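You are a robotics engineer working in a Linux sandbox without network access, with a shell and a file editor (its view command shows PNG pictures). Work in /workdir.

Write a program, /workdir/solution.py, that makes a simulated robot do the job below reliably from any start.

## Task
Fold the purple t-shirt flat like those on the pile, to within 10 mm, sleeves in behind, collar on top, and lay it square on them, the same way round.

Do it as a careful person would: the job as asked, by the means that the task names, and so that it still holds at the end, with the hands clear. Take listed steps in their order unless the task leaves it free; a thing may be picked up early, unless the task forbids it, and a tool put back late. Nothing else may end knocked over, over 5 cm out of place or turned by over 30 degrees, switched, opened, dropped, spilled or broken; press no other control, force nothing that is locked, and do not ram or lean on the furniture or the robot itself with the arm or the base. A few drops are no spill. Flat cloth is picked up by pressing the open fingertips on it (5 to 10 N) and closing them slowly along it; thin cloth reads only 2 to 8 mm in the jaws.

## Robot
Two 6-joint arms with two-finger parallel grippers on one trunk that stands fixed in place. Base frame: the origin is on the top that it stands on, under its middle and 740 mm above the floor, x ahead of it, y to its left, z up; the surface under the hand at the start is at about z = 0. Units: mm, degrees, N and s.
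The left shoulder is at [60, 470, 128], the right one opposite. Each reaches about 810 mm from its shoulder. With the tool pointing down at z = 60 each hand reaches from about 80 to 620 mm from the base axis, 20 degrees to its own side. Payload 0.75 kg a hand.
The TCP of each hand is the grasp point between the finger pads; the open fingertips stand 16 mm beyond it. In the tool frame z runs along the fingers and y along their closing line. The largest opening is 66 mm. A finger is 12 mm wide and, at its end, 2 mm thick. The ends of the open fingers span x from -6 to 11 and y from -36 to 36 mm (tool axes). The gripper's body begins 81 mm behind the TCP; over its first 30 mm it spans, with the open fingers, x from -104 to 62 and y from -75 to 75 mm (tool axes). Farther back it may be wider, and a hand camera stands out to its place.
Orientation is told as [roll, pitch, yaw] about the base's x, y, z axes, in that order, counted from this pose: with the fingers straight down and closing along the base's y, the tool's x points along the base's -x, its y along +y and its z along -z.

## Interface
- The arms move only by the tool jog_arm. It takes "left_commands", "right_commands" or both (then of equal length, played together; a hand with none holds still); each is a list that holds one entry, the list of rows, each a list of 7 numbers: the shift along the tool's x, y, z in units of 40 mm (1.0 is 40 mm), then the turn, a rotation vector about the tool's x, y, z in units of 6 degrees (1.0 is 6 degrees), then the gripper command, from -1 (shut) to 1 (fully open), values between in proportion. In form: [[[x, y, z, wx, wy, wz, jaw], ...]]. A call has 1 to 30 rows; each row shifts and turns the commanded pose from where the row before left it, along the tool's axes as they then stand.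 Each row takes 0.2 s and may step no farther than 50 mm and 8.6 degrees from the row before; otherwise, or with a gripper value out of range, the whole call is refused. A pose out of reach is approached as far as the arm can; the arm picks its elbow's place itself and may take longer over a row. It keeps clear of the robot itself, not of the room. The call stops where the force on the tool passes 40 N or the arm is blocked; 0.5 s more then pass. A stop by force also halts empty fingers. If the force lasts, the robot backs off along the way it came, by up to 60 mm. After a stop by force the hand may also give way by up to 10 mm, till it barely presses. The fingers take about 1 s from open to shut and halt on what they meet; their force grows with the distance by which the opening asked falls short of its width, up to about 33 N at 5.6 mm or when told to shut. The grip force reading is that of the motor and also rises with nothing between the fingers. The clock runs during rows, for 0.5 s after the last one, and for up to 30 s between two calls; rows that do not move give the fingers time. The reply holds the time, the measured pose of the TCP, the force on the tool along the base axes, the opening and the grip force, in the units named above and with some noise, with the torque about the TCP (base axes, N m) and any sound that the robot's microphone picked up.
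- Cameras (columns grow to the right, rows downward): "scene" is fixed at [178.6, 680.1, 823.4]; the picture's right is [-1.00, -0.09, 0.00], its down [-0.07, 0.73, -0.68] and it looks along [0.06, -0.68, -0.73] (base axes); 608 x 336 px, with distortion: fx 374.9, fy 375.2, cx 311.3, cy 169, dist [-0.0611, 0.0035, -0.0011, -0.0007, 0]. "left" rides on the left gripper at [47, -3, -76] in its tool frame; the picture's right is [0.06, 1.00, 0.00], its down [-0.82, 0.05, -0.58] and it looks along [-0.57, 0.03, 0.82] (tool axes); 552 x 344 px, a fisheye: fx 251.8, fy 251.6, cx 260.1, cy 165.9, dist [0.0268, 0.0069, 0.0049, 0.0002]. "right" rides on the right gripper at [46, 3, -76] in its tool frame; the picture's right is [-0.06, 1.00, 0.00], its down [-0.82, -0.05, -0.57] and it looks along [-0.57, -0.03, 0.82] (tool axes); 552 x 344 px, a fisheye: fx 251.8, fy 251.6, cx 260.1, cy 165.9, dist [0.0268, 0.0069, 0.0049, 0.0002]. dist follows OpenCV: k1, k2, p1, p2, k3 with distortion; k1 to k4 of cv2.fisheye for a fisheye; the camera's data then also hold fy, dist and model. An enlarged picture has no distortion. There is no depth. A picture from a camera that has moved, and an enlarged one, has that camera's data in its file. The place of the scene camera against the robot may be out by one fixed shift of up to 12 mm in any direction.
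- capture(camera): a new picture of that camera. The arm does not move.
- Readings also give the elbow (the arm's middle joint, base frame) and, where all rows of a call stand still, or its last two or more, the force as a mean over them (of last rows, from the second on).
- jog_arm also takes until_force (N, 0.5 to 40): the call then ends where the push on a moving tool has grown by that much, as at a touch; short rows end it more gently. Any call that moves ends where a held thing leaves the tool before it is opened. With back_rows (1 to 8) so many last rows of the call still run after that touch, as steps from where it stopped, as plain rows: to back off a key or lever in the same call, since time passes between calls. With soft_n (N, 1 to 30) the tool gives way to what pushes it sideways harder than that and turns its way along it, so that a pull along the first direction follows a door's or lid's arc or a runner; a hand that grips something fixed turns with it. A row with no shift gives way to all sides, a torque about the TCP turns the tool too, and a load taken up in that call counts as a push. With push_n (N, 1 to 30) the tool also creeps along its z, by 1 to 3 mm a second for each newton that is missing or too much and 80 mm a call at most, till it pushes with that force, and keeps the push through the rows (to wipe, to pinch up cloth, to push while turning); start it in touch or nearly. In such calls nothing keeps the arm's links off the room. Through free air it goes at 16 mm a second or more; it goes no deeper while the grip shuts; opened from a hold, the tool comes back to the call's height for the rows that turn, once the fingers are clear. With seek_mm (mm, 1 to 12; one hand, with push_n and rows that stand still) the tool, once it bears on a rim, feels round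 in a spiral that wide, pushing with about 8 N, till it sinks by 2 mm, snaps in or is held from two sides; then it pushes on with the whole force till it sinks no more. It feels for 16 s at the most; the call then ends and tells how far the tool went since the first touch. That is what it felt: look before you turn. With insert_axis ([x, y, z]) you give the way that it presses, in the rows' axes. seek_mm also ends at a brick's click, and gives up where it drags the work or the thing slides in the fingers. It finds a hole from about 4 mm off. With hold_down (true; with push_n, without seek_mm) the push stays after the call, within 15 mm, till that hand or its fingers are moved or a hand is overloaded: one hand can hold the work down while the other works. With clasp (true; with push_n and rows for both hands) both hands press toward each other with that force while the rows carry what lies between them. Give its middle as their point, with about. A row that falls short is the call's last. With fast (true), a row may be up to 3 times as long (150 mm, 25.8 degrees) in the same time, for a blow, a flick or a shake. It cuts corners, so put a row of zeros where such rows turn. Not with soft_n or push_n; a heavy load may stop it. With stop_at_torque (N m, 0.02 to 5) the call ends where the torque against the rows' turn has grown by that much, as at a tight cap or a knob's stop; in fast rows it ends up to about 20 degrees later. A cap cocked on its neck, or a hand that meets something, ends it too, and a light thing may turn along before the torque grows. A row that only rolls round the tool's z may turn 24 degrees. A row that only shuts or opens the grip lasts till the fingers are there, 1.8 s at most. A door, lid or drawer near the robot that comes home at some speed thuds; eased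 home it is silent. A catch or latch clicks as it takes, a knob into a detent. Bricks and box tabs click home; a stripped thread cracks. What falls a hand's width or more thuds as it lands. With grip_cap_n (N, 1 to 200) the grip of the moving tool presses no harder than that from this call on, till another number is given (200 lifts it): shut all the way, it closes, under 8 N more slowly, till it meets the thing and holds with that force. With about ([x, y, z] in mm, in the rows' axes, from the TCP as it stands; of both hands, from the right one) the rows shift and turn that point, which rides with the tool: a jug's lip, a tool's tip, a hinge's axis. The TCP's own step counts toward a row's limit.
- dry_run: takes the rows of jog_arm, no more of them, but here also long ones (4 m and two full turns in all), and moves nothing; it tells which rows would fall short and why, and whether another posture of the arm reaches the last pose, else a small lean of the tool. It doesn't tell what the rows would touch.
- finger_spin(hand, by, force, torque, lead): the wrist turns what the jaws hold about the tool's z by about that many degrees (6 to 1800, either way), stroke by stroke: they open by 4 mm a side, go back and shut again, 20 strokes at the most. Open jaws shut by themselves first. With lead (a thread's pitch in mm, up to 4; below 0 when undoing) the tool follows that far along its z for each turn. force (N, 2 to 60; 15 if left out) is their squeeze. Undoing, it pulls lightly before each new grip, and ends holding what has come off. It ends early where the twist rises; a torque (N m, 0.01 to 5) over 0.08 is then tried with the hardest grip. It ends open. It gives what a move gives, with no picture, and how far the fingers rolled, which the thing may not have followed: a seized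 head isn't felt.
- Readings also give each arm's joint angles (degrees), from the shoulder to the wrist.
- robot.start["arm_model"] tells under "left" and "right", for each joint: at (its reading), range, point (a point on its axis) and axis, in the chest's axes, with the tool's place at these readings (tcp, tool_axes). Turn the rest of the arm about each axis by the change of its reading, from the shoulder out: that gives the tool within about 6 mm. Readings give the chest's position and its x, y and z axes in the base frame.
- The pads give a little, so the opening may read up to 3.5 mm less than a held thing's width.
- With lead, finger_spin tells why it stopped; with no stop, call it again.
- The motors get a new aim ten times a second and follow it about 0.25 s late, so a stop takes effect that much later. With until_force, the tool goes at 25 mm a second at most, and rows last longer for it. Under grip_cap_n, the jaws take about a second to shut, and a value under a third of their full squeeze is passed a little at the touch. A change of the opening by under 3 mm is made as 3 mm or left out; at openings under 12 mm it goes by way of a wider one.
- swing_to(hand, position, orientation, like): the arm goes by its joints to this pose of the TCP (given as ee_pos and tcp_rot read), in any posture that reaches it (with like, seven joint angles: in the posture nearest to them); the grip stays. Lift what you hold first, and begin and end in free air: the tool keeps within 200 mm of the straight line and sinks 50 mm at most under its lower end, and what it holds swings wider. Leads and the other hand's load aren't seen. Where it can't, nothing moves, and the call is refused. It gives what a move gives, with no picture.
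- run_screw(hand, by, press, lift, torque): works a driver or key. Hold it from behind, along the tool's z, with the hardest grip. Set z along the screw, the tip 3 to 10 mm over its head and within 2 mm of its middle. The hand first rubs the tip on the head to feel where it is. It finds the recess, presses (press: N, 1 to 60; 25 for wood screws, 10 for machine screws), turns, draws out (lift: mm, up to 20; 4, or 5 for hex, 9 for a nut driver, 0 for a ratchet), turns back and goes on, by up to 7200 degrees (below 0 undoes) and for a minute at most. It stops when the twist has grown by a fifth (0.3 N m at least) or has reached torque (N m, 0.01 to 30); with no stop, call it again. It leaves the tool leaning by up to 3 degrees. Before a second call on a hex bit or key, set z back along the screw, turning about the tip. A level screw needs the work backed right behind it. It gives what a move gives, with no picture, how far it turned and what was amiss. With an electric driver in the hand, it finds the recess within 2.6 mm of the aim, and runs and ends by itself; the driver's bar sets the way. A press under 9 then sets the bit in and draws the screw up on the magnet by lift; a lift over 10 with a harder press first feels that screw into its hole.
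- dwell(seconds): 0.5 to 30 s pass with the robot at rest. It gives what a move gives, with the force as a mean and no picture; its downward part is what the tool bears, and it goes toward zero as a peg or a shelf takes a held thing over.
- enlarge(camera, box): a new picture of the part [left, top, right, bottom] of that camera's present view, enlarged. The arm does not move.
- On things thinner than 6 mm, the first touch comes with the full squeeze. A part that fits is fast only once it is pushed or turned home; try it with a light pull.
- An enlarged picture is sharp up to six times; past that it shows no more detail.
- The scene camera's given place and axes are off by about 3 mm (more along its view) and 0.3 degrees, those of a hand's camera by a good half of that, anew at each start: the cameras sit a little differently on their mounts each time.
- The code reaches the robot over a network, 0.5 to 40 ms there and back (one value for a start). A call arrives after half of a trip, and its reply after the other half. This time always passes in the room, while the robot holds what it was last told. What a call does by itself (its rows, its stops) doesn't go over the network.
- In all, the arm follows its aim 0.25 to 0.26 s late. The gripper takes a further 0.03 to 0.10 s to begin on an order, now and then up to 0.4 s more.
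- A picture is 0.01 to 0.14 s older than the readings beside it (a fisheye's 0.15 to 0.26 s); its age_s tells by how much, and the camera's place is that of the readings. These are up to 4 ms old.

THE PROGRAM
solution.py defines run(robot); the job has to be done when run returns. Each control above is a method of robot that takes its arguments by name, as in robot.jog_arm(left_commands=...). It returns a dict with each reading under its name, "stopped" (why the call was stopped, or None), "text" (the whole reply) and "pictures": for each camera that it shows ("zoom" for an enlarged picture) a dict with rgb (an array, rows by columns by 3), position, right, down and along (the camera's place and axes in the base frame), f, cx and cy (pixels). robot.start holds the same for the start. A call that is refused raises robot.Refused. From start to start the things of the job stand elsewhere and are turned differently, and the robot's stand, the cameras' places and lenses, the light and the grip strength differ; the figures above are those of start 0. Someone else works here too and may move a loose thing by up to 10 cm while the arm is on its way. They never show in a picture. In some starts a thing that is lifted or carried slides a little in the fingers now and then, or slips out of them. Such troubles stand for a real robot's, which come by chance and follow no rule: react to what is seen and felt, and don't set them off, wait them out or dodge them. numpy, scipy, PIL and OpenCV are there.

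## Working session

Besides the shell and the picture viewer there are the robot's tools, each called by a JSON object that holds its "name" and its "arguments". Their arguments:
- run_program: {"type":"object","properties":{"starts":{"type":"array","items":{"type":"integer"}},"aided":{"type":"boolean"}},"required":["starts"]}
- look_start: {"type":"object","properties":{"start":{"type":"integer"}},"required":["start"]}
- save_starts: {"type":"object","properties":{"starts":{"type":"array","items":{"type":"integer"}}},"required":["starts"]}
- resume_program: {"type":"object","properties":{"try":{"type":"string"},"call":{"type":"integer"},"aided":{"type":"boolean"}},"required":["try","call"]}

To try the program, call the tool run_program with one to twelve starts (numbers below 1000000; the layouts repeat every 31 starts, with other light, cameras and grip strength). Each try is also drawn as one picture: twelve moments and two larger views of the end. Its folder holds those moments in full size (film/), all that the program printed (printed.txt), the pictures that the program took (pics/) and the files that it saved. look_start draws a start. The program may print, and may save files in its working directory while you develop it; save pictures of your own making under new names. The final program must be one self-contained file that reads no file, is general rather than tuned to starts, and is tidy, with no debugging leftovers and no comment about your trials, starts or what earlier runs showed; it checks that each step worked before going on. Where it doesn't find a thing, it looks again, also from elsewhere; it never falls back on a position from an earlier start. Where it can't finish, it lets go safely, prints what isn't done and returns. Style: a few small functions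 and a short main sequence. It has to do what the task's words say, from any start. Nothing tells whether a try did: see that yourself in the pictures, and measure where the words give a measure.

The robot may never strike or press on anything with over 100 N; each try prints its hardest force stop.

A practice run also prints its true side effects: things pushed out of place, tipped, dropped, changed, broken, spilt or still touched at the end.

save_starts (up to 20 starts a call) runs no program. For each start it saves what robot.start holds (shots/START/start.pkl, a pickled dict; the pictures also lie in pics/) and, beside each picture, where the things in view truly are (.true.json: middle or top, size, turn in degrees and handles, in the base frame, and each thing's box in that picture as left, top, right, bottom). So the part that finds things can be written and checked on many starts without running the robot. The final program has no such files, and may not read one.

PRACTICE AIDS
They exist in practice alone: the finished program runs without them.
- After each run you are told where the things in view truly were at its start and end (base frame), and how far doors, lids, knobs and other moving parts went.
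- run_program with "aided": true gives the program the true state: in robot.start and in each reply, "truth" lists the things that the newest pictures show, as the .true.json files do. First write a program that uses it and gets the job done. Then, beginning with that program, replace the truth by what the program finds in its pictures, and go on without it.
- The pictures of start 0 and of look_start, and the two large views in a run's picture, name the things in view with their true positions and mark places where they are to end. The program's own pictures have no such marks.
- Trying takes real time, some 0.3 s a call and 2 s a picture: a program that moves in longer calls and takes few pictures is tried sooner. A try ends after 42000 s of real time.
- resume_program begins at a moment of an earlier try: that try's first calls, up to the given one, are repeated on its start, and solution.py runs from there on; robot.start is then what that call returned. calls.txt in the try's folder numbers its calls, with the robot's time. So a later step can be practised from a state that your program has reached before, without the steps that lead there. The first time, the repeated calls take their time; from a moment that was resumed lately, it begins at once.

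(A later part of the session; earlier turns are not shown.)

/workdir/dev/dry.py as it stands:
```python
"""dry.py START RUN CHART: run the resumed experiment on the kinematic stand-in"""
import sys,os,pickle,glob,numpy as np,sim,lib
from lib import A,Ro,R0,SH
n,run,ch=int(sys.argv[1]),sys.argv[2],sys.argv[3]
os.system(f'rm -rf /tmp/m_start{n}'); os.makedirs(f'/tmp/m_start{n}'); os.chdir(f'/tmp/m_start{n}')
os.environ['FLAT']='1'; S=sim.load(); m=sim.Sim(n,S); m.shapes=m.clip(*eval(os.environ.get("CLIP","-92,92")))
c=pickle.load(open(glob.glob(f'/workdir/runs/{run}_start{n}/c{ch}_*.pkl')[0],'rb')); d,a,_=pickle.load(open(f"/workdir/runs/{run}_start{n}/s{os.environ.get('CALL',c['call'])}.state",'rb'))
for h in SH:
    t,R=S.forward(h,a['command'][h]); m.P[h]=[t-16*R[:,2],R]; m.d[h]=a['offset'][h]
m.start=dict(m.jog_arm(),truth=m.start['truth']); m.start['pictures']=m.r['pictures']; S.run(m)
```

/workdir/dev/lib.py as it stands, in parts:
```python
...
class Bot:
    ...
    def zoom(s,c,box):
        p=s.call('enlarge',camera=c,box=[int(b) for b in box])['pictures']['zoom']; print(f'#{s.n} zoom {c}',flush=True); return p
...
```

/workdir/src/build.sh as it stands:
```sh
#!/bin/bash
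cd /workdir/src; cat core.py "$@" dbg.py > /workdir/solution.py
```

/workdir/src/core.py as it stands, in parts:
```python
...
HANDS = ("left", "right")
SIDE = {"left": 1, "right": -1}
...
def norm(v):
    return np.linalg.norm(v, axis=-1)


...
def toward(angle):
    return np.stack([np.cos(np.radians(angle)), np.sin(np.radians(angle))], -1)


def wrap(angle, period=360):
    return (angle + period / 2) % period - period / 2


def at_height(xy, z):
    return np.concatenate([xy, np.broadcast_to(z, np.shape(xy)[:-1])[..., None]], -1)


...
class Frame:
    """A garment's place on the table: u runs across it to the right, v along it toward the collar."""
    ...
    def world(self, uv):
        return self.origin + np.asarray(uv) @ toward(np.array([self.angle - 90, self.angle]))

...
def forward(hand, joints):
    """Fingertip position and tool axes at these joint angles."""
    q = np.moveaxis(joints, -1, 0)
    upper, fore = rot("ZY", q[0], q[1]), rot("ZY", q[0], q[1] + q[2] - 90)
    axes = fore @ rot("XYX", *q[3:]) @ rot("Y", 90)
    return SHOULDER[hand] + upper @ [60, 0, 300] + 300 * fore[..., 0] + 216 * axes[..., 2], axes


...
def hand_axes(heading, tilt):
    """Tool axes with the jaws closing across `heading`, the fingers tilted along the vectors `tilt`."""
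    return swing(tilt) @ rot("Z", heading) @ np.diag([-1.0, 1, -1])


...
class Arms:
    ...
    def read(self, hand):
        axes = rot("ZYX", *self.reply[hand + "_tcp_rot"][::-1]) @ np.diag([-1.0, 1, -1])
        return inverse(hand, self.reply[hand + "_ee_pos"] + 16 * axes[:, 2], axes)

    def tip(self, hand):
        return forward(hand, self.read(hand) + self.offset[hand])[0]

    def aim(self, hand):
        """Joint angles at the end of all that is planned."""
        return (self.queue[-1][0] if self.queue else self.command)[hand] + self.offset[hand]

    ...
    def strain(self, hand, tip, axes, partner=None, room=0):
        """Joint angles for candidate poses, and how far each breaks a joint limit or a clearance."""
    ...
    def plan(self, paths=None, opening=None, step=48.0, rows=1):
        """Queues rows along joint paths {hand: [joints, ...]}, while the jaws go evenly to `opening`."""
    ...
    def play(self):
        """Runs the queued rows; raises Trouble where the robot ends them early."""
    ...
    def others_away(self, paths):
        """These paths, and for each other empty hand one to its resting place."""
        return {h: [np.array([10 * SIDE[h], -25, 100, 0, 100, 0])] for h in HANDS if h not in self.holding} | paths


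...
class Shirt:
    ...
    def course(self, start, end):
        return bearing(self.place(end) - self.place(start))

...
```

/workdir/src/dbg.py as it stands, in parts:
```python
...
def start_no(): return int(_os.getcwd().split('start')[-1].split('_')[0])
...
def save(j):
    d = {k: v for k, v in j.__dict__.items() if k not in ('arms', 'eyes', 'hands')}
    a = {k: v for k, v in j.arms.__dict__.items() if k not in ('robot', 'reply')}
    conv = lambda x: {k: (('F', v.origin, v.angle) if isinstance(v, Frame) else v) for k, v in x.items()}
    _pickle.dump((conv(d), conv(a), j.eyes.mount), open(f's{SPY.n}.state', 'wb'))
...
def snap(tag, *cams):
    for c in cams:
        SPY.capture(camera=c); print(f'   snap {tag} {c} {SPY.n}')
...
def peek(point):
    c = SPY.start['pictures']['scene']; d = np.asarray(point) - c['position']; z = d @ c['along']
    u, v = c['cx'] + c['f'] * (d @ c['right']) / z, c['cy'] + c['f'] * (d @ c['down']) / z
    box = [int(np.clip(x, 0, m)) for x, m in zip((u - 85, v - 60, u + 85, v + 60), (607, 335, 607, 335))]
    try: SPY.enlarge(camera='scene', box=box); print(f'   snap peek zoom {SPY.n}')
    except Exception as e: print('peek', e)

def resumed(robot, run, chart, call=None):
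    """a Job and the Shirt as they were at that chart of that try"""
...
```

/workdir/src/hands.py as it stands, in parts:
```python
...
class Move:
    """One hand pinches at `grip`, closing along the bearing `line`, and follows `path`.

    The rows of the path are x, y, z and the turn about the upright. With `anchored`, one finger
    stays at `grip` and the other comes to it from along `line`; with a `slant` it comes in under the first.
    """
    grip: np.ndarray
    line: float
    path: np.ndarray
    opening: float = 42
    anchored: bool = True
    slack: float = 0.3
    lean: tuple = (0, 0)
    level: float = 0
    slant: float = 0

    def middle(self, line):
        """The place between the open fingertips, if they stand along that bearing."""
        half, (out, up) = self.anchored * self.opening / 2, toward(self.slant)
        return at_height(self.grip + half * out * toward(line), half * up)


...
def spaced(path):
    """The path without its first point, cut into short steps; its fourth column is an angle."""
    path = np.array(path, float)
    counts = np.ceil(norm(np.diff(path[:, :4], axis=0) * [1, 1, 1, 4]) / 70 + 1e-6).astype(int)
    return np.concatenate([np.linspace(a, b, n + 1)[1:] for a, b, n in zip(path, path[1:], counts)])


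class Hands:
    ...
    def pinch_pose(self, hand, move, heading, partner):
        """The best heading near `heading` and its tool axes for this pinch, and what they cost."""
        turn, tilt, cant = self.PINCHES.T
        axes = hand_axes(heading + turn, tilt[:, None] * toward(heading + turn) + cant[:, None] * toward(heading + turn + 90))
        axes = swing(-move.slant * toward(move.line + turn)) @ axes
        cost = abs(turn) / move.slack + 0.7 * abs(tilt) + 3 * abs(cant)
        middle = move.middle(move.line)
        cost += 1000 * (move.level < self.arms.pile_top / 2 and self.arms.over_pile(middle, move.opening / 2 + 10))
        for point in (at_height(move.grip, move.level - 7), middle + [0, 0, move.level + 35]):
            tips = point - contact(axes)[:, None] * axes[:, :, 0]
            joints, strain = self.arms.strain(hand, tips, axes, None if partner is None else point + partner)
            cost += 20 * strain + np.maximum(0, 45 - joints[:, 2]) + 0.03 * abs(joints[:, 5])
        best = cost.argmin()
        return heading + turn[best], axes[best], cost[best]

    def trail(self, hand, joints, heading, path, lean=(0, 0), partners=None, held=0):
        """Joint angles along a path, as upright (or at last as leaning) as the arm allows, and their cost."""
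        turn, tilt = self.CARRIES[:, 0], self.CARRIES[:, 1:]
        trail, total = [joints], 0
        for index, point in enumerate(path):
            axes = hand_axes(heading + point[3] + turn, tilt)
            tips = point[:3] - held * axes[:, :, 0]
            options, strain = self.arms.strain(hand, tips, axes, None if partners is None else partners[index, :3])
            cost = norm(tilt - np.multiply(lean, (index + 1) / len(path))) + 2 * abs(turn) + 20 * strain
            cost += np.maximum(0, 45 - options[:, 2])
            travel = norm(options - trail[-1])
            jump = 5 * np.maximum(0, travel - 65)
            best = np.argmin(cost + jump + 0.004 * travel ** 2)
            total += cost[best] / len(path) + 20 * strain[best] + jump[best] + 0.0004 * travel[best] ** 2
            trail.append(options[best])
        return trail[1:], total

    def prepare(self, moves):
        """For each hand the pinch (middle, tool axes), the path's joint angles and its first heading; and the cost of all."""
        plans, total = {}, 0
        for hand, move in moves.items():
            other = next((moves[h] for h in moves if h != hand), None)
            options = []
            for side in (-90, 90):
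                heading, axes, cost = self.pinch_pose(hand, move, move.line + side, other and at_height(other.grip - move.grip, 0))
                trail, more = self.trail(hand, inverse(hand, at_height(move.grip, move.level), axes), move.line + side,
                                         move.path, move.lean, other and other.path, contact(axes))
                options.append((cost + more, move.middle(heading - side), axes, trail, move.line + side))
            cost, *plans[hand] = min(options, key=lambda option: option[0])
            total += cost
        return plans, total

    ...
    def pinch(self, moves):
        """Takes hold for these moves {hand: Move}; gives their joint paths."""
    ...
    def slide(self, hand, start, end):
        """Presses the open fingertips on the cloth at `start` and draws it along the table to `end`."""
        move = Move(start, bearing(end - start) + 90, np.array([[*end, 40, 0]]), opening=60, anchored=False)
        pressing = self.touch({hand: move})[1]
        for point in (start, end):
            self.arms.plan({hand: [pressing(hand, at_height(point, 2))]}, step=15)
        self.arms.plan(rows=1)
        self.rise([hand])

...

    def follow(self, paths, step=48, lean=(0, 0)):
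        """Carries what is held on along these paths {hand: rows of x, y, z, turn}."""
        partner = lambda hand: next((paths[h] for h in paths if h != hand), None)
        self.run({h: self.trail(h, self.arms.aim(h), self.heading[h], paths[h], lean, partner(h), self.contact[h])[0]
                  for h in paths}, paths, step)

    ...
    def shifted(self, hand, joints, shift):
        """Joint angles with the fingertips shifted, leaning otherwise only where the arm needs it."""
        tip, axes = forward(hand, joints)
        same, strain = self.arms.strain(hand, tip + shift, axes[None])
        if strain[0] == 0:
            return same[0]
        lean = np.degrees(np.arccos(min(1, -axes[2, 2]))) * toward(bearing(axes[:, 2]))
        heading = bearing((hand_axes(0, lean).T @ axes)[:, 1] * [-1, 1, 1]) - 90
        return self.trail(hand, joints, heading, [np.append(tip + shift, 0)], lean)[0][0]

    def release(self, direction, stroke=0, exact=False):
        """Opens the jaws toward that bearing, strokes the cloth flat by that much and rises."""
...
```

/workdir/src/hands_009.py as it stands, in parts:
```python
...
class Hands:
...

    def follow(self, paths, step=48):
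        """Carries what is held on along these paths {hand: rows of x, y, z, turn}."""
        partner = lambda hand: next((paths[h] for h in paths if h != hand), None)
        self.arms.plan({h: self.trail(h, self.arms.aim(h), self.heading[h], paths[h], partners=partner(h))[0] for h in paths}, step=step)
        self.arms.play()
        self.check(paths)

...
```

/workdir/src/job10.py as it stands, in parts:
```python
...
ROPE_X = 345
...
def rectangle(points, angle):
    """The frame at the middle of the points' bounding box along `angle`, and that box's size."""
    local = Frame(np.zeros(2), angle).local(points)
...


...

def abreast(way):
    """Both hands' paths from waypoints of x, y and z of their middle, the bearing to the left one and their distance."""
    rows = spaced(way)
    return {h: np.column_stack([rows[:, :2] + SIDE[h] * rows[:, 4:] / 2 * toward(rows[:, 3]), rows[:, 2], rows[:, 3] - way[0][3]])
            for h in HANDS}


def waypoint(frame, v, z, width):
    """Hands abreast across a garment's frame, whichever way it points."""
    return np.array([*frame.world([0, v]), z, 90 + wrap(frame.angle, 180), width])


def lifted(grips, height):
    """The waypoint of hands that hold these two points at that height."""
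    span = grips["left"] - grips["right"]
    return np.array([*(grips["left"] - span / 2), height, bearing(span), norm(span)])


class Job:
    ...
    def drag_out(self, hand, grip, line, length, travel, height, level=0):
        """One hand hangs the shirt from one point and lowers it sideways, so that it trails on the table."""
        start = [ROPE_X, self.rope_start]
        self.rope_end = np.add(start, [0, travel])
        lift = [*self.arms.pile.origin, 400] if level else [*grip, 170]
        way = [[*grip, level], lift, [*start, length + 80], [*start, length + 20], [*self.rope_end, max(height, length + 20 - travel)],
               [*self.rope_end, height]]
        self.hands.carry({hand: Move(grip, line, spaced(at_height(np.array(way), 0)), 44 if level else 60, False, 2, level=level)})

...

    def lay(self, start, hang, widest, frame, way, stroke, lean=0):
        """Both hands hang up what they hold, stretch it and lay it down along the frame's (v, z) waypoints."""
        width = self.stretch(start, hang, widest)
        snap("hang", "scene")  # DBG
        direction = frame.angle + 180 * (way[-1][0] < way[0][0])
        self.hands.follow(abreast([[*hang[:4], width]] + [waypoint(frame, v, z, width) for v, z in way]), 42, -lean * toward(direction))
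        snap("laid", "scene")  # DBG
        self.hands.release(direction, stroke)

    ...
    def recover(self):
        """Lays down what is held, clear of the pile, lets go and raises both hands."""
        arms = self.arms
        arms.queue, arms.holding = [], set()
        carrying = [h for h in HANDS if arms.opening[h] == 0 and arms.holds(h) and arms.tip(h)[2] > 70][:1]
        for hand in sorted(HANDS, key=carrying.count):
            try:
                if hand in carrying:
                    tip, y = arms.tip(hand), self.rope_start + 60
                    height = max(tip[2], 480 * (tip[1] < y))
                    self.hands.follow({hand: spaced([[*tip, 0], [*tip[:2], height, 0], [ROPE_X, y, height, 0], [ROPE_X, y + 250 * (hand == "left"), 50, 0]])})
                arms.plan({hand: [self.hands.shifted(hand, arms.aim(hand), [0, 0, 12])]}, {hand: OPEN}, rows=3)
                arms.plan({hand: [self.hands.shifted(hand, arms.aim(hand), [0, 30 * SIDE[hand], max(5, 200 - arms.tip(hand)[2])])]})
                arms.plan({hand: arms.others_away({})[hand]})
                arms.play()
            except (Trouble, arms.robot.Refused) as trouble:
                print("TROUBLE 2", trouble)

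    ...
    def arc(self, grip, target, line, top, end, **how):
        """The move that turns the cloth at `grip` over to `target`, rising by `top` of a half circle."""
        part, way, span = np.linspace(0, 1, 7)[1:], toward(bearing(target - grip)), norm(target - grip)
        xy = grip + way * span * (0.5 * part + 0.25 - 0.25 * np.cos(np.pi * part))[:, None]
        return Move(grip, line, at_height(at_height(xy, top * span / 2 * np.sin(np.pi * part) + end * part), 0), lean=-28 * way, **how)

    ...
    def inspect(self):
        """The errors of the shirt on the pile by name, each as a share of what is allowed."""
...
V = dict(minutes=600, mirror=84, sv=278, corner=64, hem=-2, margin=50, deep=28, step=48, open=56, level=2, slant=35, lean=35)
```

```bash
cd /workdir/src; cp hands.py hands10.py; cp core.py core10.py; cp job10.py job11.py; python3 - <<'E'
s=open('hands.py').read()
def rep(a,b,n=1):
    global s
    assert s.count(a)>=1,a
    s=s.replace(a,b)
rep("The rows of the path are x, y, z and the turn about the upright. With `anchored`, one finger\n    stays at `grip` and the other comes to it from along `line`; with a `slant` it comes in under the first.",
    "The rows of the path are x, y, z, the turn about the upright and the wanted tilt along x and y. With `anchored`,\n    one finger stays at `grip` and the other comes to it from along `line`; with a `slant` it comes in under the first.")
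rep("    lean: tuple = (0, 0)\n","")
rep('''    """The path without its first point, cut into short steps; its fourth column is an angle."""
    path = np.array(path, float)
''','''    """The path without its first point, cut into short steps; columns that are left out are zero."""
    path = np.array([np.pad(row, (0, 7 - len(row))) for row in path], float)
''')
rep("cost = abs(turn) / move.slack + 0.7 * abs(tilt) + 3 * abs(cant)","cost = abs(turn) / move.slack + 0.7 * abs(tilt - move.path[0, 4:6] @ toward(heading)) + 3 * abs(cant)")
rep("def trail(self, hand, joints, heading, path, lean=(0, 0), partners=None, held=0):","def trail(self, hand, joints, heading, path, partners=None, held=0):")
rep('"""Joint angles along a path, as upright (or at last as leaning) as the arm allows, and their cost."""','"""Joint angles along a path, tilted as nearly as wanted as the arm allows, and their cost."""')
rep("cost = norm(tilt - np.multiply(lean, (index + 1) / len(path))) + 2","cost = norm(tilt - point[4:6]) + 2")
rep("move.path, move.lean, other and other.path","move.path, other and other.path")
rep("np.array([[*end, 40, 0]])","np.array([[*end, 40, 0, 0, 0]])")
rep("def follow(self, paths, step=48, lean=(0, 0)):","def follow(self, paths, step=48):")
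rep('on along these paths {hand: rows of x, y, z, turn}."""','on along these paths {hand: rows}."""')
rep("paths[h], lean, partner(h)","paths[h], partner(h)")
rep("[np.append(tip + shift, 0)], lean)[0][0]","[np.array([*tip + shift, 0, *lean])])[0][0]")
open('hands.py','w').write(s)
s=open('job11.py').read()
a=s.index('def abreast'); b=s.index('def lifted')
s=s[:a]+'''def abreast(way):
    """Both hands' paths from waypoints.

    These hold x, y and z of the hands' middle, the bearing to the left one, their distance,
    and how far their fingers tilt toward each other and ahead.
    """
    middle, (z, course, width, inward, ahead) = spaced(way)[:, :2], spaced(way).T[2:, :, None]
    left, front = toward(course[:, 0]), toward(course[:, 0] - 90)
    return {h: np.hstack([middle + SIDE[h] * width / 2 * left, z, course - way[0][3], ahead * front - SIDE[h] * inward * left])
            for h in HANDS}


def waypoint(frame, v, z, width, *tilts):
    """Hands abreast across a garment's frame, whichever way it points."""
    return np.array([*frame.world([0, v]), z, 90 + wrap(frame.angle, 180), width, *tilts])


'''+s[b:]
rep("def lay(self, start, hang, widest, frame, way, stroke, lean=0):","def lay(self, start, hang, widest, frame, way, stroke):")
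rep("for v, z in way]), 42, -lean * toward(direction))","for v, z in way]), 42)")
rep("spaced(at_height(np.array(way), 0)), 44","spaced(way), 44")
rep('''        return Move(grip, line, at_height(at_height(xy, top * span / 2 * np.sin(np.pi * part) + end * part), 0), lean=-28 * way, **how)''',
'''        z = top * span / 2 * np.sin(np.pi * part) + end * part
        return Move(grip, line, np.column_stack([xy, z, 0 * part, -28 * np.outer(part, way)]), **how)''')
rep("spaced([[*tip, 0], [*tip[:2], height, 0], [ROPE_X, y, height, 0], [ROPE_X, y + 250 * (hand == \"left\"), 50, 0]])","spaced([tip, [*tip[:2], height], [ROPE_X, y, height], [ROPE_X, y + 250 * (hand == \"left\"), 50]])")
open('job11.py','w').write(s)
E
cat > x9.py <<'E'


def job(robot):
    j, shirt = resumed(robot, "025", "15", 203)
    arms, hands = j.arms, j.hands
    frame, size = rectangle(shirt.points, shirt.course([0, 215], [0, 425]))
    local = frame.local(shirt.points)
    low, high = np.percentile(local[local[:, 1] < 45 - size[1] / 2, 0], [1, 99])
    frame, width = Frame(frame.world([(low + high) / 2, 0]), frame.angle), high - low - V["margin"]
    fold = np.mean([local[abs(local[:, 0] - (low + high + side * width) / 2) < 8, 1].min() for side in (-1, 1)]) + V["deep"]
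    pile, top = arms.pile, arms.pile_top
    way = np.array([(139, 228), (132, 201), (84, 171), (19, 125), (-34, 72), (-64, 36), (-79, 19)])
    way = way + (V["deep"] - 30) * np.array([(0, -1), (0, -1), (0.3, -1), (0.6, -0.7), (0.9, -0.4), (1, 0), (1, 0)])
    way = [waypoint(pile, v, top + z, width + 6, 52 - 3 * k, 6 * k) for k, (v, z) in enumerate(way)]
    spot = np.array([305, 110, 235, 13, width + 6, 25, 0])
    first = [waypoint(frame, fold, 0, width, 25, -35), waypoint(frame, -35, 148, width, 25, -15), waypoint(frame, 0, 235, width, 25), spot]
    high = spot + [0, 0, way[0][2] - spot[2], 0, 0, 0, 0]
    paths = abreast(first + [high] + way)
    hands.pinch({h: Move(frame.world([SIDE[h] * width / 2, fold]), frame.angle + 180, paths[h], opening=V["open"], slack=0.5,
                         level=V["level"], slant=V["slant"]) for h in HANDS})

    def tell(tag):
        u = arms.tip("right") - arms.tip("left"); u /= norm(u); n = np.cross([0, 0, 1], u)
        print(tag, *["%s %s roll %.0f lean %.0f q %s" % (h, arms.tip(h).round(), *np.degrees(np.arcsin(forward(h, arms.read(h) + arms.offset[h])[1][:, 2] @ np.c_[u, n])), arms.aim(h).round()) for h in HANDS])

    tell("pinch")
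    hands.follow(abreast(first))
    for rl, rr, dz in ((22, -22, 0), (42, -22, 0), (62, -22, 0), (62, -9, 0), (62, -55, 0), (42, -42, 0), (22, -22, 0), (22, -22, 20), (22, -22, 0)):
        hands.follow({h: np.array([[*spot[:2] + SIDE[h] * spot[4] / 2 * toward(spot[3]), spot[2] + SIDE[h] * dz / 2, 0, *(-r * toward(spot[3]))]]) for h, r in zip(HANDS, (rl, rr))})
        arms.plan(rows=2); arms.play()
        tell(f"POSE {rl} {rr} {dz}")
        peek([*spot[:2], 150])
    hands.follow(abreast([spot, high, way[0]]))
    arms.plan(rows=2); arms.play()
    tell("hang"); snap("hang", *HANDS); peek([*pile.origin, 160])
    hands.follow(abreast(way))
    tell("laid"); peek([*pile.origin, 100])
    hands.release(pile.angle + 180, 12, exact=True)
    print("ERRORS", {k: round(float(v), 2) for k, v in j.inspect().items()})
E
./build.sh hands.py job11.py x9.py; cd ../dev;  CALL=203 CLIP="-84,84,215" timeout 500 python3 dry.py 12 025 15 2>&1 | tail -5; cut -c1-230 /tmp/m_start12/log.txt | grep -v snap | head -45
```

```text
Sun Jan  3 01:16:14 2027
touch 86 {'left': (array([273., 243.]), 340, array([ 159., -230.,   81.,   42.,   46.,  -18.]), array([ -76.,   45.,   63.,  -48.,   25., -153.])), 'right': (array([234., 134.]), 340, array([ 206., -342.,   81.,   42.,   20.,   45
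#1 touch<pinch t=5.6 dt=5.1 real=0 | l p=[310, 228, 56] F=[0, 0, 0] gap=56.0 | r p=[263, 115, 63] F=[0, 0, 1] gap=56.0 
#2 touch<pinch t=6.7 dt=1.1 real=0 | l p=[310, 229, 24] F=[0, 0, 0] gap=56.0 | r p=[262, 115, 31] F=[0, 0, 1] gap=56.0 
lag {'left': array([0., 0., 0.]), 'right': array([-0.1, -0. , -0. ])}
#3 pinch<<module> t=8.8 dt=2.1 real=0 | l p=[288, 237, 1] F=[0, 0, 0] gap=3 | r p=[242, 127, 4] F=[0, 0, 1] gap=3 
pinch left [272. 238.  -1.] roll 18 lean -34 q [-31.  26. 107. -25.  79. -95.] right [241. 140.  -3.] roll -36 lean -21 q [ 65.  44.  77.  53.  33. -23.]
#6 follow t=12.5 dt=3.7 real=0 | l p=[370, 113, 246] F=[0, 0, 0] gap=3 | r p=[248, 90, 252] F=[0, 0, 1] gap=3 
#7 follow t=13.2 dt=0.7 real=0 | l p=[370, 113, 246] F=[0, 0, 0] gap=3 | r p=[248, 90, 252] F=[0, 0, 1] gap=3 
#8 <module> t=14.1 dt=0.9 real=0 | l p=[370, 113, 246] F=[0, 0, 0] gap=3 | r p=[248, 90, 252] F=[0, 0, 1] gap=3 
POSE 22 -22 0 left [360. 123. 237.] roll 15 lean 4 q [-41.  27.  49. -18. 110. -60.] right [254.  97. 241.] roll -38 lean -15 q [ 80.  28.  54. -28.  69.  71.]
#10 follow t=15.2 dt=1.1 real=0 | l p=[373, 115, 242] F=[0, 0, 0] gap=3 
#11 <module> t=16.1 dt=0.9 real=0 | l p=[373, 115, 242] F=[0, 0, 0] gap=3 | r p=[248, 90, 252] F=[0, 0, 1] gap=3 
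POSE 42 -22 0 left [360. 123. 238.] roll 33 lean 8 q [-35.  33.  45. -35. 116. -60.] right [254.  97. 241.] roll -38 lean -15 q [ 80.  28.  54. -28.  69.  71.]
#13 follow t=17.4 dt=1.3 real=0 | l p=[375, 117, 234] F=[0, 0, 0] gap=3 
#14 <module> t=18.3 dt=0.9 real=0 | l p=[375, 117, 234] F=[0, 0, 0] gap=3 | r p=[248, 90, 252] F=[0, 0, 1] gap=3 
POSE 62 -22 0 left [362. 124. 239.] roll 59 lean 14 q [-28.  38.  50. -61. 119. -59.] right [254.  97. 241.] roll -37 lean -15 q [ 80.  28.  54. -28.  69.  71.]
#16 follow t=19.0 dt=0.7 real=0 | l p=[375, 117, 234] F=[0, 0, 0] gap=3 | r p=[248, 90, 252] F=[0, 0, 1] gap=3 
#17 <module> t=19.9 dt=0.9 real=0 | l p=[375, 117, 234] F=[0, 0, 0] gap=3 | r p=[248, 90, 252] F=[0, 0, 1] gap=3 
POSE 62 -9 0 left [362. 124. 239.] roll 59 lean 14 q [-28.  38.  50. -61. 119. -59.] right [254.  97. 241.] roll -37 lean -15 q [ 80.  28.  54. -28.  69.  71.]
#19 follow t=21.2 dt=1.3 real=0 | r p=[240, 93, 253] F=[0, 0, 1] gap=3 
#20 <module> t=22.1 dt=0.9 real=0 | l p=[375, 117, 234] F=[0, 0, 0] gap=3 | r p=[240, 93, 253] F=[0, 0, 1] gap=3 
POSE 62 -55 0 left [362. 124. 239.] roll 58 lean 15 q [-28.  38.  50. -61. 119. -59.] right [251.  97. 243.] roll -60 lean -2 q [ 88.  34.  53. -56.  77.  81.]
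#22 follow t=23.4 dt=1.3 real=0 | l p=[373, 115, 242] F=[0, 0, 0] gap=3 | r p=[242, 93, 254] F=[0, 0, 1] gap=3 
#23 <module> t=24.3 dt=0.9 real=0 | l p=[373, 115, 242] F=[0, 0, 0] gap=3 | r p=[242, 93, 254] F=[0, 0, 1] gap=3 
POSE 42 -42 0 left [360. 123. 238.] roll 32 lean 8 q [-35.  33.  45. -35. 116. -60.] right [252.  97. 243.] roll -53 lean -4 q [ 86.  34.  49. -47.  78.  75.]
#25 follow t=25.4 dt=1.1 real=0 | l p=[370, 113, 246] F=[0, 0, 0] gap=3 | r p=[248, 90, 252] F=[0, 0, 1] gap=3 
#26 <module> t=26.3 dt=0.9 real=0 | l p=[370, 113, 246] F=[0, 0, 0] gap=3 | r p=[248, 90, 252] F=[0, 0, 1] gap=3 
POSE 22 -22 0 left [360. 123. 237.] roll 15 lean 4 q [-41.  27.  49. -18. 110. -60.] right [254.  97. 241.] roll -38 lean -15 q [ 80.  28.  54. -28.  69.  71.]
#28 follow t=27.2 dt=0.9 real=0 | l p=[369, 113, 256] F=[0, 0, 0] gap=3 | r p=[246, 92, 243] F=[0, 0, 1] gap=3 
#29 <module> t=28.1 dt=0.9 real=0 | l p=[369, 113, 256] F=[0, 0, 0] gap=3 | r p=[246, 92, 243] F=[0, 0, 1] gap=3 
POSE 22 -22 20 left [360. 123. 247.] roll 25 lean 4 q [-41.  28.  46. -18. 112. -61.] right [253.  98. 232.] roll -35 lean -6 q [ 84.  35.  46. -38.  79.  72.]
#31 follow t=29.0 dt=0.9 real=0 | l p=[370, 113, 246] F=[0, 0, 0] gap=3 | r p=[248, 90, 252] F=[0, 0, 1] gap=3 
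#32 <module> t=29.9 dt=0.9 real=0 | l p=[370, 113, 246] F=[0, 0, 0] gap=3 | r p=[248, 90, 252] F=[0, 0, 1] gap=3 
POSE 22 -22 0 left [360. 123. 237.] roll 15 lean 4 q [-41.  27.  49. -18. 110. -60.] right [254.  97. 241.] roll -38 lean -15 q [ 80.  28.  54. -28.  69.  71.]
#34 follow t=33.8 dt=3.9 real=0 | l p=[354, -144, 306] F=[0, 0, 0] gap=3 | r p=[411, -267, 305] F=[0, 0, 1] gap=3 
#35 <module> t=34.7 dt=0.9 real=0 | l p=[354, -144, 306] F=[0, 0, 0] gap=3 | r p=[411, -267, 305] F=[0, 0, 1] gap=3 
hang left [ 364. -147.  297.] roll 63 lean -7 q [ -59.   29.   57.  -29.   33. -156.] right [ 406. -252.  300.] roll -52 lean 3 q [  8.   9.  77.  51. 100. -97.]
#39 follow t=37.0 dt=2.3 real=0 | l p=[154, -227, 92] F=[0, 0, 0] gap=3 | r p=[199, -348, 98] F=[0, 0, 1] gap=3 
laid left [ 161. -232.   85.] roll 46 lean -24 q [ -76.   45.   63.  -48.   25. -153.] right [ 202. -335.   87.] roll -38 lean 14 q [  -2.  -33.  155.   44.   67. -136.]
#43 rise<release t=39.3 dt=2.3 real=0 | l p=[132, -236, 214] F=[0, 0, 0] gap=30.0 | r p=[179, -359, 222] F=[0, 0, 1] gap=30.0 
#44 take<pile_pictures<inspect t=44.2 dt=4.9 real=0 | l p=[304, 516, 306] F=[0, 0, 0] gap=30.0 | r p=[260, -331, 307] F=[0, 0, 1] gap=66.0 
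#46 take<pile_pictures<inspect t=46.1 dt=1.9 real=0 | r p=[187, -175, 364] F=[0, 0, 1] gap=66.0 
#48 take<pile_pictures<inspect t=48.0 dt=1.9 real=0 | r p=[244, -186, 291] F=[0, 0, 1] gap=66.0 
#50 take<pile_pictures<inspect t=49.9 dt=1.9 real=0 | r p=[148, -274, 422] F=[0, 0, 1] gap=66.0 
```

{"name": "resume_program", "arguments": {"try": "025_start12", "call": 469, "aided": true}}

```text
start 12: the program ran to its end; ended at 949 s after 60 calls; force stops 0; side effects: none; picture: runs/027_start12/film.png
truly, at the start (base frame, mm): purple choir t-shirt middle [107.0, 166.0, 30.0], its own corners (two of the hem, then the upper outer ends) [[80.0, 190.0, 2.0], [111.0, 240.0, 2.0], [79.0, 213.0, 23.0], [139.0, 153.0, 1.0]], the middle of its top edge [163.0, 211.0, 3.0], 21% lying open; music book middle [557.0, -403.0, 24.0], turned -1.0 degrees; music book middle [558.0, -403.0, 8.0], turned -1.0 degrees; folded purple t-shirt middle [257.0, -259.0, 52.0], turned -67.0 degrees; folded purple t-shirt middle [256.0, -263.0, 31.0], turned -66.0 degrees; folded purple t-shirt middle [264.0, -264.0, 10.0], turned -69.0 degrees; stock box middle [630.0, 500.0, 28.0], turned -95.0 degrees
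truly, at the end (base frame, mm): purple choir t-shirt middle [247.0, -273.0, 77.0], its own corners (two of the hem, then the upper outer ends) [[332.0, -191.0, 70.0], [369.0, -295.0, 70.0], [279.0, -231.0, 78.0], [281.0, -271.0, 70.0]], the middle of its top edge [351.0, -245.0, 68.0], 27% lying open; folded purple t-shirt middle [257.0, -259.0, 52.0], turned -67.0 degrees; folded purple t-shirt middle [256.0, -263.0, 31.0], turned -66.0 degrees; folded purple t-shirt middle [264.0, -264.0, 10.0], turned -69.0 degrees; stock box middle [630.0, 500.0, 28.0], turned -95.0 degrees
```

```bash
cd /workdir; cut -c1-230 runs/027_start12/log.txt | grep -v "snap\|take<" | grep -v "^#.*<module"; python3 - <<'E'
from PIL import Image
import glob
f=sorted(glob.glob('runs/027_start12/pics/*zoom.png')); print(f, Image.open(f[0]).size)
ims=[Image.open(x).convert('RGB') for x in f]; w,h=475,335
W=Image.new('RGB',(w*4,h*3))
for i,im in enumerate(ims): W.paste(im.resize((w,h)),((i%4)*w,(i//4)*h))
W.save('/tmp/a.png')
E
```

```text
Sun Jan  3 01:17:02 2027
touch 86 {'left': (array([273., 243.]), 340, array([ 159., -230.,   81.,   42.,   46.,  -18.]), array([ -76.,   45.,   63.,  -48.,   25., -153.])), 'right': (array([234., 134.]), 340, array([ 206., -342.,   81.,   42.,   20.,   45
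#1 touch<pinch t=884.2 dt=6.3 real=4 | l p=[312, 231, 60] F=[1, 1, 2] gap=55.6 | r p=[265, 109, 60] F=[0, 1, 2] gap=56.7
#2 touch<pinch t=885.7 dt=1.5 real=7 | l p=[310, 229, 25] F=[1, 0, 2] gap=55.6 | r p=[265, 115, 29] F=[0, -1, 1] gap=56.7
lag {'left': array([0.5, 0.5, 0.9]), 'right': array([ 2.6, -0.5, -2.1])}
pinch left [278. 235.   8.] roll 14 lean -35 q [-31.  27. 107. -25.  79. -95.] right [258. 140.  10.] roll -43 lean -16 q [ 65.  44.  76.  55.  33. -23.]
#6 follow t=891.9 dt=4.0 real=46 | l p=[366, 113, 246] F=[-6, 5, -3] gap=7.7 | r p=[248, 91, 233] F=[2, 9, 3] gap=7.0
#7 follow t=892.7 dt=0.8 real=8 | l p=[367, 112, 246] F=[-2, 0, 0] gap=7.7 | r p=[249, 90, 234] F=[2, 8, 1] gap=7.0
POSE 22 -22 0 left [357. 122. 236.] roll 25 lean 4 q [-41.  27.  49. -18. 110. -60.] right [254.  97. 222.] roll -29 lean -13 q [ 80.  28.  54. -28.  69.  71.]
#10 follow t=894.9 dt=1.3 real=14 | l p=[367, 113, 243] F=[-7, 6, -4] gap=7.7
POSE 42 -22 0 left [354. 121. 239.] roll 44 lean 6 q [-35.  33.  45. -35. 116. -60.] right [255.  97. 222.] roll -27 lean -12 q [ 80.  28.  54. -28.  69.  71.]
#13 follow t=897.3 dt=1.4 real=17 | l p=[369, 114, 237] F=[-1, -1, 0] gap=7.3
POSE 62 -22 0 left [356. 120. 242.] roll 69 lean 13 q [-28.  38.  50. -61. 119. -59.] right [256.  96. 223.] roll -26 lean -12 q [ 80.  28.  54. -28.  69.  71.]
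#16 follow t=899.0 dt=0.8 real=8 | l p=[368, 114, 237] F=[-2, -2, 1] gap=7.3 | r p=[251, 90, 234] F=[2, 5, 1] gap=7.0
POSE 62 -9 0 left [356. 121. 242.] roll 69 lean 13 q [-28.  38.  50. -61. 119. -59.] right [256.  96. 223.] roll -26 lean -12 q [ 80.  28.  54. -28.  69.  71.]
#19 follow t=901.4 dt=1.4 real=11 | r p=[244, 89, 248] F=[1, 0, 1] gap=7.0
POSE 62 -55 0 left [357. 122. 242.] roll 63 lean 12 q [-28.  38.  50. -61. 119. -59.] right [256.  93. 239.] roll -57 lean 1 q [ 88.  34.  53. -56.  77.  81.]
#22 follow t=903.8 dt=1.4 real=10 | l p=[371, 113, 232] F=[-1, 0, -1] gap=7.3 | r p=[243, 90, 245] F=[1, -8, -4] gap=7.0
POSE 42 -42 0 left [359. 122. 229.] roll 33 lean 5 q [-35.  33.  45. -35. 116. -60.] right [253.  94. 234.] roll -54 lean -1 q [ 86.  34.  49. -47.  78.  75.]
#25 follow t=905.9 dt=1.2 real=9 | l p=[368, 111, 240] F=[6, -6, 3] gap=7.3 | r p=[249, 90, 235] F=[3, 9, 3] gap=7.0
POSE 22 -22 0 left [359. 121. 230.] roll 22 lean 3 q [-41.  27.  49. -18. 110. -60.] right [254.  97. 223.] roll -33 lean -13 q [ 80.  28.  54. -28.  69.  71.]
#28 follow t=907.9 dt=1.0 real=7 | l p=[367, 114, 250] F=[-4, 3, -4] gap=7.3 | r p=[248, 88, 235] F=[0, -7, -3] gap=7.0
POSE 22 -22 20 left [357. 124. 241.] roll 27 lean 2 q [-41.  28.  46. -18. 112. -61.] right [256.  92. 224.] roll -34 lean -1 q [ 84.  35.  46. -38.  79.  72.]
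#31 follow t=910.1 dt=1.2 real=8 | l p=[367, 111, 239] F=[6, -6, 3] gap=7.3 | r p=[249, 90, 233] F=[2, 9, 2] gap=7.0
POSE 22 -22 0 left [357. 121. 230.] roll 23 lean 3 q [-41.  27.  49. -18. 110. -60.] right [254.  96. 222.] roll -32 lean -12 q [ 80.  28.  54. -28.  69.  71.]
#34 follow t=915.2 dt=4.2 real=40 | l p=[355, -148, 288] F=[6, -9, 2] gap=7.0 | r p=[407, -267, 305] F=[-6, 0, -3] gap=6.6
hang left [ 364. -151.  279.] roll 52 lean -6 q [ -59.   29.   57.  -29.   33. -156.] right [ 403. -253.  300.] roll -61 lean 2 q [  8.   9.  77.  51. 100. -97.]
#39 follow t=918.8 dt=2.7 real=34 | l p=[158, -224, 94] F=[-1, 5, 3] gap=6.6 | r p=[197, -351, 103] F=[-1, 1, 0] gap=6.6
laid left [ 166. -230.   86.] roll 46 lean -20 q [ -76.   45.   63.  -48.   25. -153.] right [ 200. -338.   93.] roll -41 lean 12 q [  -2.  -33.  155.   44.   67. -136.]
#43 rise<release t=921.3 dt=2.5 real=35 | l p=[122, -241, 188] F=[1, -3, -1] gap=29.7 | r p=[178, -360, 214] F=[0, 0, -2] gap=30.4
== chart 01_end after call 60 {'centre': [247.0, -273.0, 77.0], 'top_z': 102.0, 'own_corners': [[332.0, -191.0, 70.0], [369.0, -295.0, 70.0], [279.0, -231.0, 78.0], [281.0, -271.0, 70.0]], 'lies_open': 0.27, 'neck': [351.0, -245.0
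JUDGE foot [ 87.2 111.7 116.6] body [ 83.1 111.4 115.6] far 97 collar 27 turn -8.2 fill 0.905 z [31.1 28.5 26.3]
ERRORS {'width': 1.13, 'length': 1.87, 'place': 1.48, 'squareness': 0.87, 'height': 0.82, 'collar': 0.69, 'turn': 1.03}
END Sun Jan  3 01:23:47 2027
['runs/027_start12/pics/530_zoom.png', 'runs/027_start12/pics/533_zoom.png', 'runs/027_start12/pics/536_zoom.png', 'runs/027_start12/pics/539_zoom.png', 'runs/027_start12/pics/542_zoom.png', 'runs/027_start12/pics/545_zoom.png', 'runs/027_start12/pics/548_zoom.png', 'runs/027_start12/pics/551_zoom.png', 'runs/027_start12/pics/554_zoom.png', 'runs/027_start12/pics/559_zoom.png', 'runs/027_start12/pics/561_zoom.png'] (608, 333)
```

View /tmp/a.png

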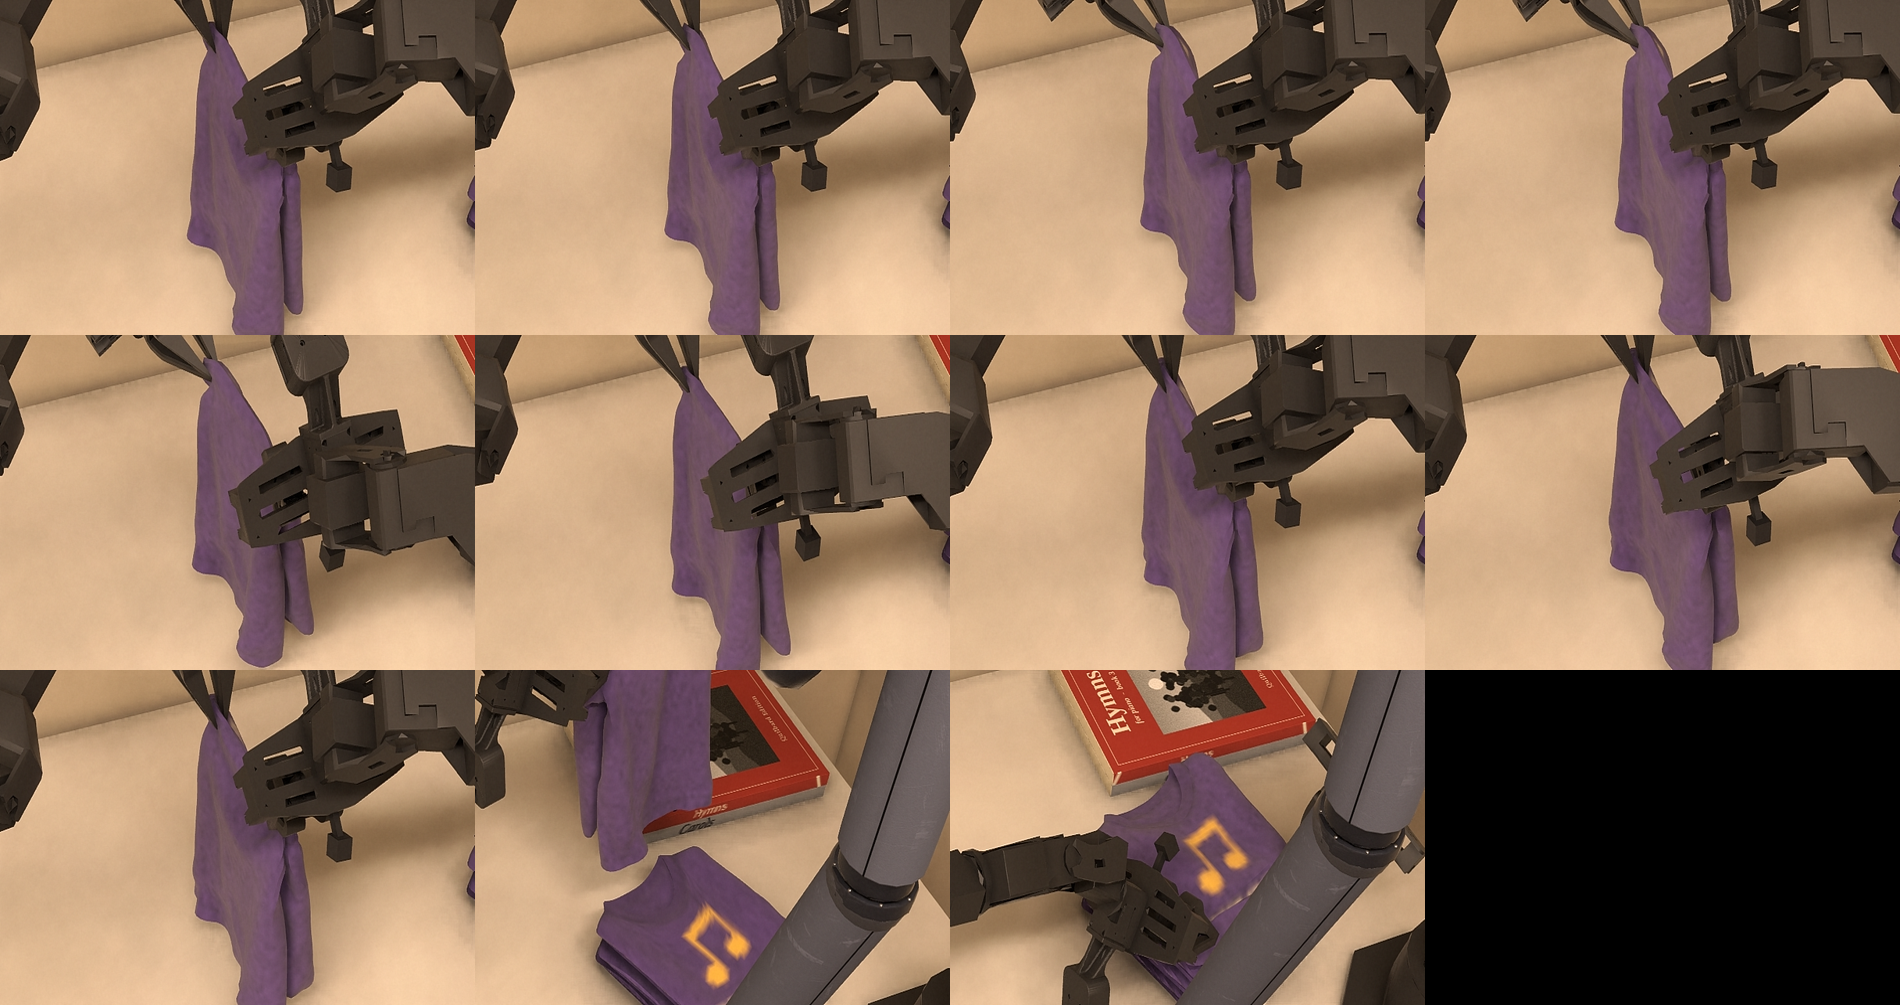

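```bash
cd /workdir/src; cat > x10.py <<'E'


def job(robot):
    j = Job(robot); arms = j.arms; rng = np.random.default_rng(start_no()); data = []
    def pick(h, near=None):
        n = 3000
        if near is None:
            tips = np.column_stack([rng.uniform(180, 520, n), SIDE[h] * rng.uniform(-200, 350, n), rng.uniform(230, 380, n)])
            axes = hand_axes(rng.uniform(0, 360, n), rng.uniform(-65, 65, (n, 2)))
        else:
            tips, axes = forward(h, near + rng.normal(0, 1, (n, 6)) * [5, 5, 7, 10, 10, 10])
        q, cost = arms.strain(h, tips, axes, room=30)
        ok = (cost == 0) & (tips[:, 2] > 200) & (q[:, 2] > 38) & (abs(q - arms.aim(h)).max(1) < 110)
        return q[ok][0] if ok.any() else arms.aim(h)
    for h in HANDS:
        for k in range(90):
            before = arms.read(h); old = arms.command[h]
            arms.plan(arms.others_away({h: [pick(h, None if k % 5 == 0 else arms.aim(h))]}), step=48 if k % 2 else 25)
            try:
                arms.play()
            except Exception as e:
                print("T", e); continue
            data.append((SIDE[h], *old, *arms.command[h], *before, *arms.read(h)))
    np.save("friction.npy", data)
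E
./build.sh hands.py job11.py x10.py; head -5 ../runs/027_start12/calls.txt
```

```text
1 5.6 s jog_arm
2 5.6 s capture
3 8.2 s jog_arm
4 8.2 s capture
5 14.8 s jog_arm
```

{"name": "run_program", "arguments": {"starts": [0,12,20,3], "aided": true}}

```text
start 0: the program ran to its end; ended at 288 s after 181 calls; force stops 0; side effects: none; picture: runs/028_start0/film.png
truly, at the start (base frame, mm): purple choir t-shirt middle [145.0, 159.0, 30.0], its own corners (two of the hem, then the upper outer ends) [[108.0, 162.0, 2.0], [103.0, 220.0, 2.0], [94.0, 180.0, 23.0], [178.0, 168.0, 1.0]], the middle of its top edge [162.0, 229.0, 3.0], 21% lying open; music book middle [557.0, -403.0, 24.0], turned -1.0 degrees; music book middle [558.0, -403.0, 8.0], turned -1.0 degrees; stock box middle [630.0, 500.0, 28.0], turned -95.0 degrees; folded purple t-shirt middle [180.0, -184.0, 52.0], turned -77.0 degrees; folded purple t-shirt middle [180.0, -181.0, 31.0], turned -76.0 degrees; folded purple t-shirt middle [187.0, -183.0, 10.0], turned -78.0 degrees; pencil middle [645.0, 680.0, 3.0], turned -60.0 degrees
truly, at the end (base frame, mm): purple choir t-shirt middle [145.0, 159.0, 30.0], its own corners (two of the hem, then the upper outer ends) [[108.0, 162.0, 2.0], [103.0, 220.0, 2.0], [94.0, 180.0, 23.0], [178.0, 168.0, 1.0]], the middle of its top edge [162.0, 229.0, 3.0], 21% lying open; folded purple t-shirt middle [180.0, -184.0, 52.0], turned -77.0 degrees; folded purple t-shirt middle [180.0, -181.0, 31.0], turned -76.0 degrees; folded purple t-shirt middle [187.0, -183.0, 10.0], turned -78.0 degrees; stock box middle [630.0, 500.0, 28.0], turned -95.0 degrees

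start 12: the program ran to its end; ended at 283 s after 180 calls; force stops 0; side effects: none; picture: runs/028_start12/film.png
truly, at the start (base frame, mm): purple choir t-shirt middle [107.0, 166.0, 30.0], its own corners (two of the hem, then the upper outer ends) [[80.0, 190.0, 2.0], [111.0, 240.0, 2.0], [79.0, 213.0, 23.0], [139.0, 153.0, 1.0]], the middle of its top edge [163.0, 211.0, 3.0], 21% lying open; music book middle [557.0, -403.0, 24.0], turned -1.0 degrees; music book middle [558.0, -403.0, 8.0], turned -1.0 degrees; folded purple t-shirt middle [257.0, -259.0, 52.0], turned -67.0 degrees; folded purple t-shirt middle [256.0, -263.0, 31.0], turned -66.0 degrees; folded purple t-shirt middle [264.0, -264.0, 10.0], turned -69.0 degrees; stock box middle [630.0, 500.0, 28.0], turned -95.0 degrees
truly, at the end (base frame, mm): purple choir t-shirt middle [107.0, 166.0, 30.0], its own corners (two of the hem, then the upper outer ends) [[80.0, 190.0, 2.0], [111.0, 240.0, 2.0], [79.0, 213.0, 23.0], [139.0, 153.0, 1.0]], the middle of its top edge [163.0, 211.0, 3.0], 21% lying open; folded purple t-shirt middle [257.0, -259.0, 52.0], turned -67.0 degrees; folded purple t-shirt middle [256.0, -263.0, 31.0], turned -66.0 degrees; folded purple t-shirt middle [264.0, -264.0, 10.0], turned -69.0 degrees; music book middle [557.0, -403.0, 24.0], turned -1.0 degrees; stock box middle [630.0, 500.0, 28.0], turned -95.0 degrees; music book middle [558.0, -403.0, 8.0], turned -1.0 degrees

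start 20: the program ran to its end; ended at 289 s after 180 calls; force stops 0; side effects: none; picture: runs/028_start20/film.png
truly, at the start (base frame, mm): purple choir t-shirt middle [210.0, 163.0, 30.0], its own corners (two of the hem, then the upper outer ends) [[174.0, 170.0, 2.0], [176.0, 229.0, 2.0], [162.0, 190.0, 23.0], [244.0, 168.0, 1.0]], the middle of its top edge [235.0, 231.0, 3.0], 21% lying open; music book middle [557.0, -353.0, 24.0], turned -1.0 degrees; music book middle [558.0, -353.0, 8.0], turned -1.0 degrees; folded purple t-shirt middle [186.0, -159.0, 52.0], turned -82.0 degrees; folded purple t-shirt middle [186.0, -154.0, 31.0], turned -81.0 degrees; folded purple t-shirt middle [193.0, -159.0, 10.0], turned -83.0 degrees
truly, at the end (base frame, mm): purple choir t-shirt middle [210.0, 163.0, 30.0], its own corners (two of the hem, then the upper outer ends) [[174.0, 170.0, 2.0], [176.0, 229.0, 2.0], [162.0, 190.0, 23.0], [244.0, 168.0, 1.0]], the middle of its top edge [235.0, 231.0, 3.0], 21% lying open; folded purple t-shirt middle [186.0, -159.0, 52.0], turned -82.0 degrees; folded purple t-shirt middle [186.0, -154.0, 31.0], turned -81.0 degrees; folded purple t-shirt middle [193.0, -159.0, 10.0], turned -83.0 degrees; music book middle [557.0, -353.0, 24.0], turned -1.0 degrees; music book middle [558.0, -353.0, 8.0], turned -1.0 degrees; stock box middle [630.0, 550.0, 28.0], turned -95.0 degrees

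start 3: the program ran to its end; ended at 295 s after 180 calls; force stops 0; side effects: none; picture: runs/028_start3/film.png
truly, at the start (base frame, mm): purple choir t-shirt middle [233.0, 113.0, 30.0], its own corners (two of the hem, then the upper outer ends) [[197.0, 119.0, 2.0], [197.0, 177.0, 2.0], [184.0, 138.0, 23.0], [267.0, 118.0, 1.0]], the middle of its top edge [256.0, 181.0, 3.0], 21% lying open; music book middle [557.0, -453.0, 24.0], turned -1.0 degrees; music book middle [558.0, -453.0, 8.0], turned -1.0 degrees; folded purple t-shirt middle [240.0, -258.0, 52.0], turned -122.0 degrees; folded purple t-shirt middle [236.0, -254.0, 31.0], turned -121.0 degrees; folded purple t-shirt middle [238.0, -262.0, 10.0], turned -124.0 degrees; stock box middle [630.0, 450.0, 28.0], turned -95.0 degrees; pencil middle [645.0, 630.0, 3.0], turned -60.0 degrees
truly, at the end (base frame, mm): purple choir t-shirt middle [233.0, 113.0, 30.0], its own corners (two of the hem, then the upper outer ends) [[197.0, 119.0, 2.0], [197.0, 177.0, 2.0], [184.0, 138.0, 23.0], [267.0, 118.0, 1.0]], the middle of its top edge [256.0, 181.0, 3.0], 21% lying open; stock box middle [630.0, 450.0, 28.0], turned -95.0 degrees
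```

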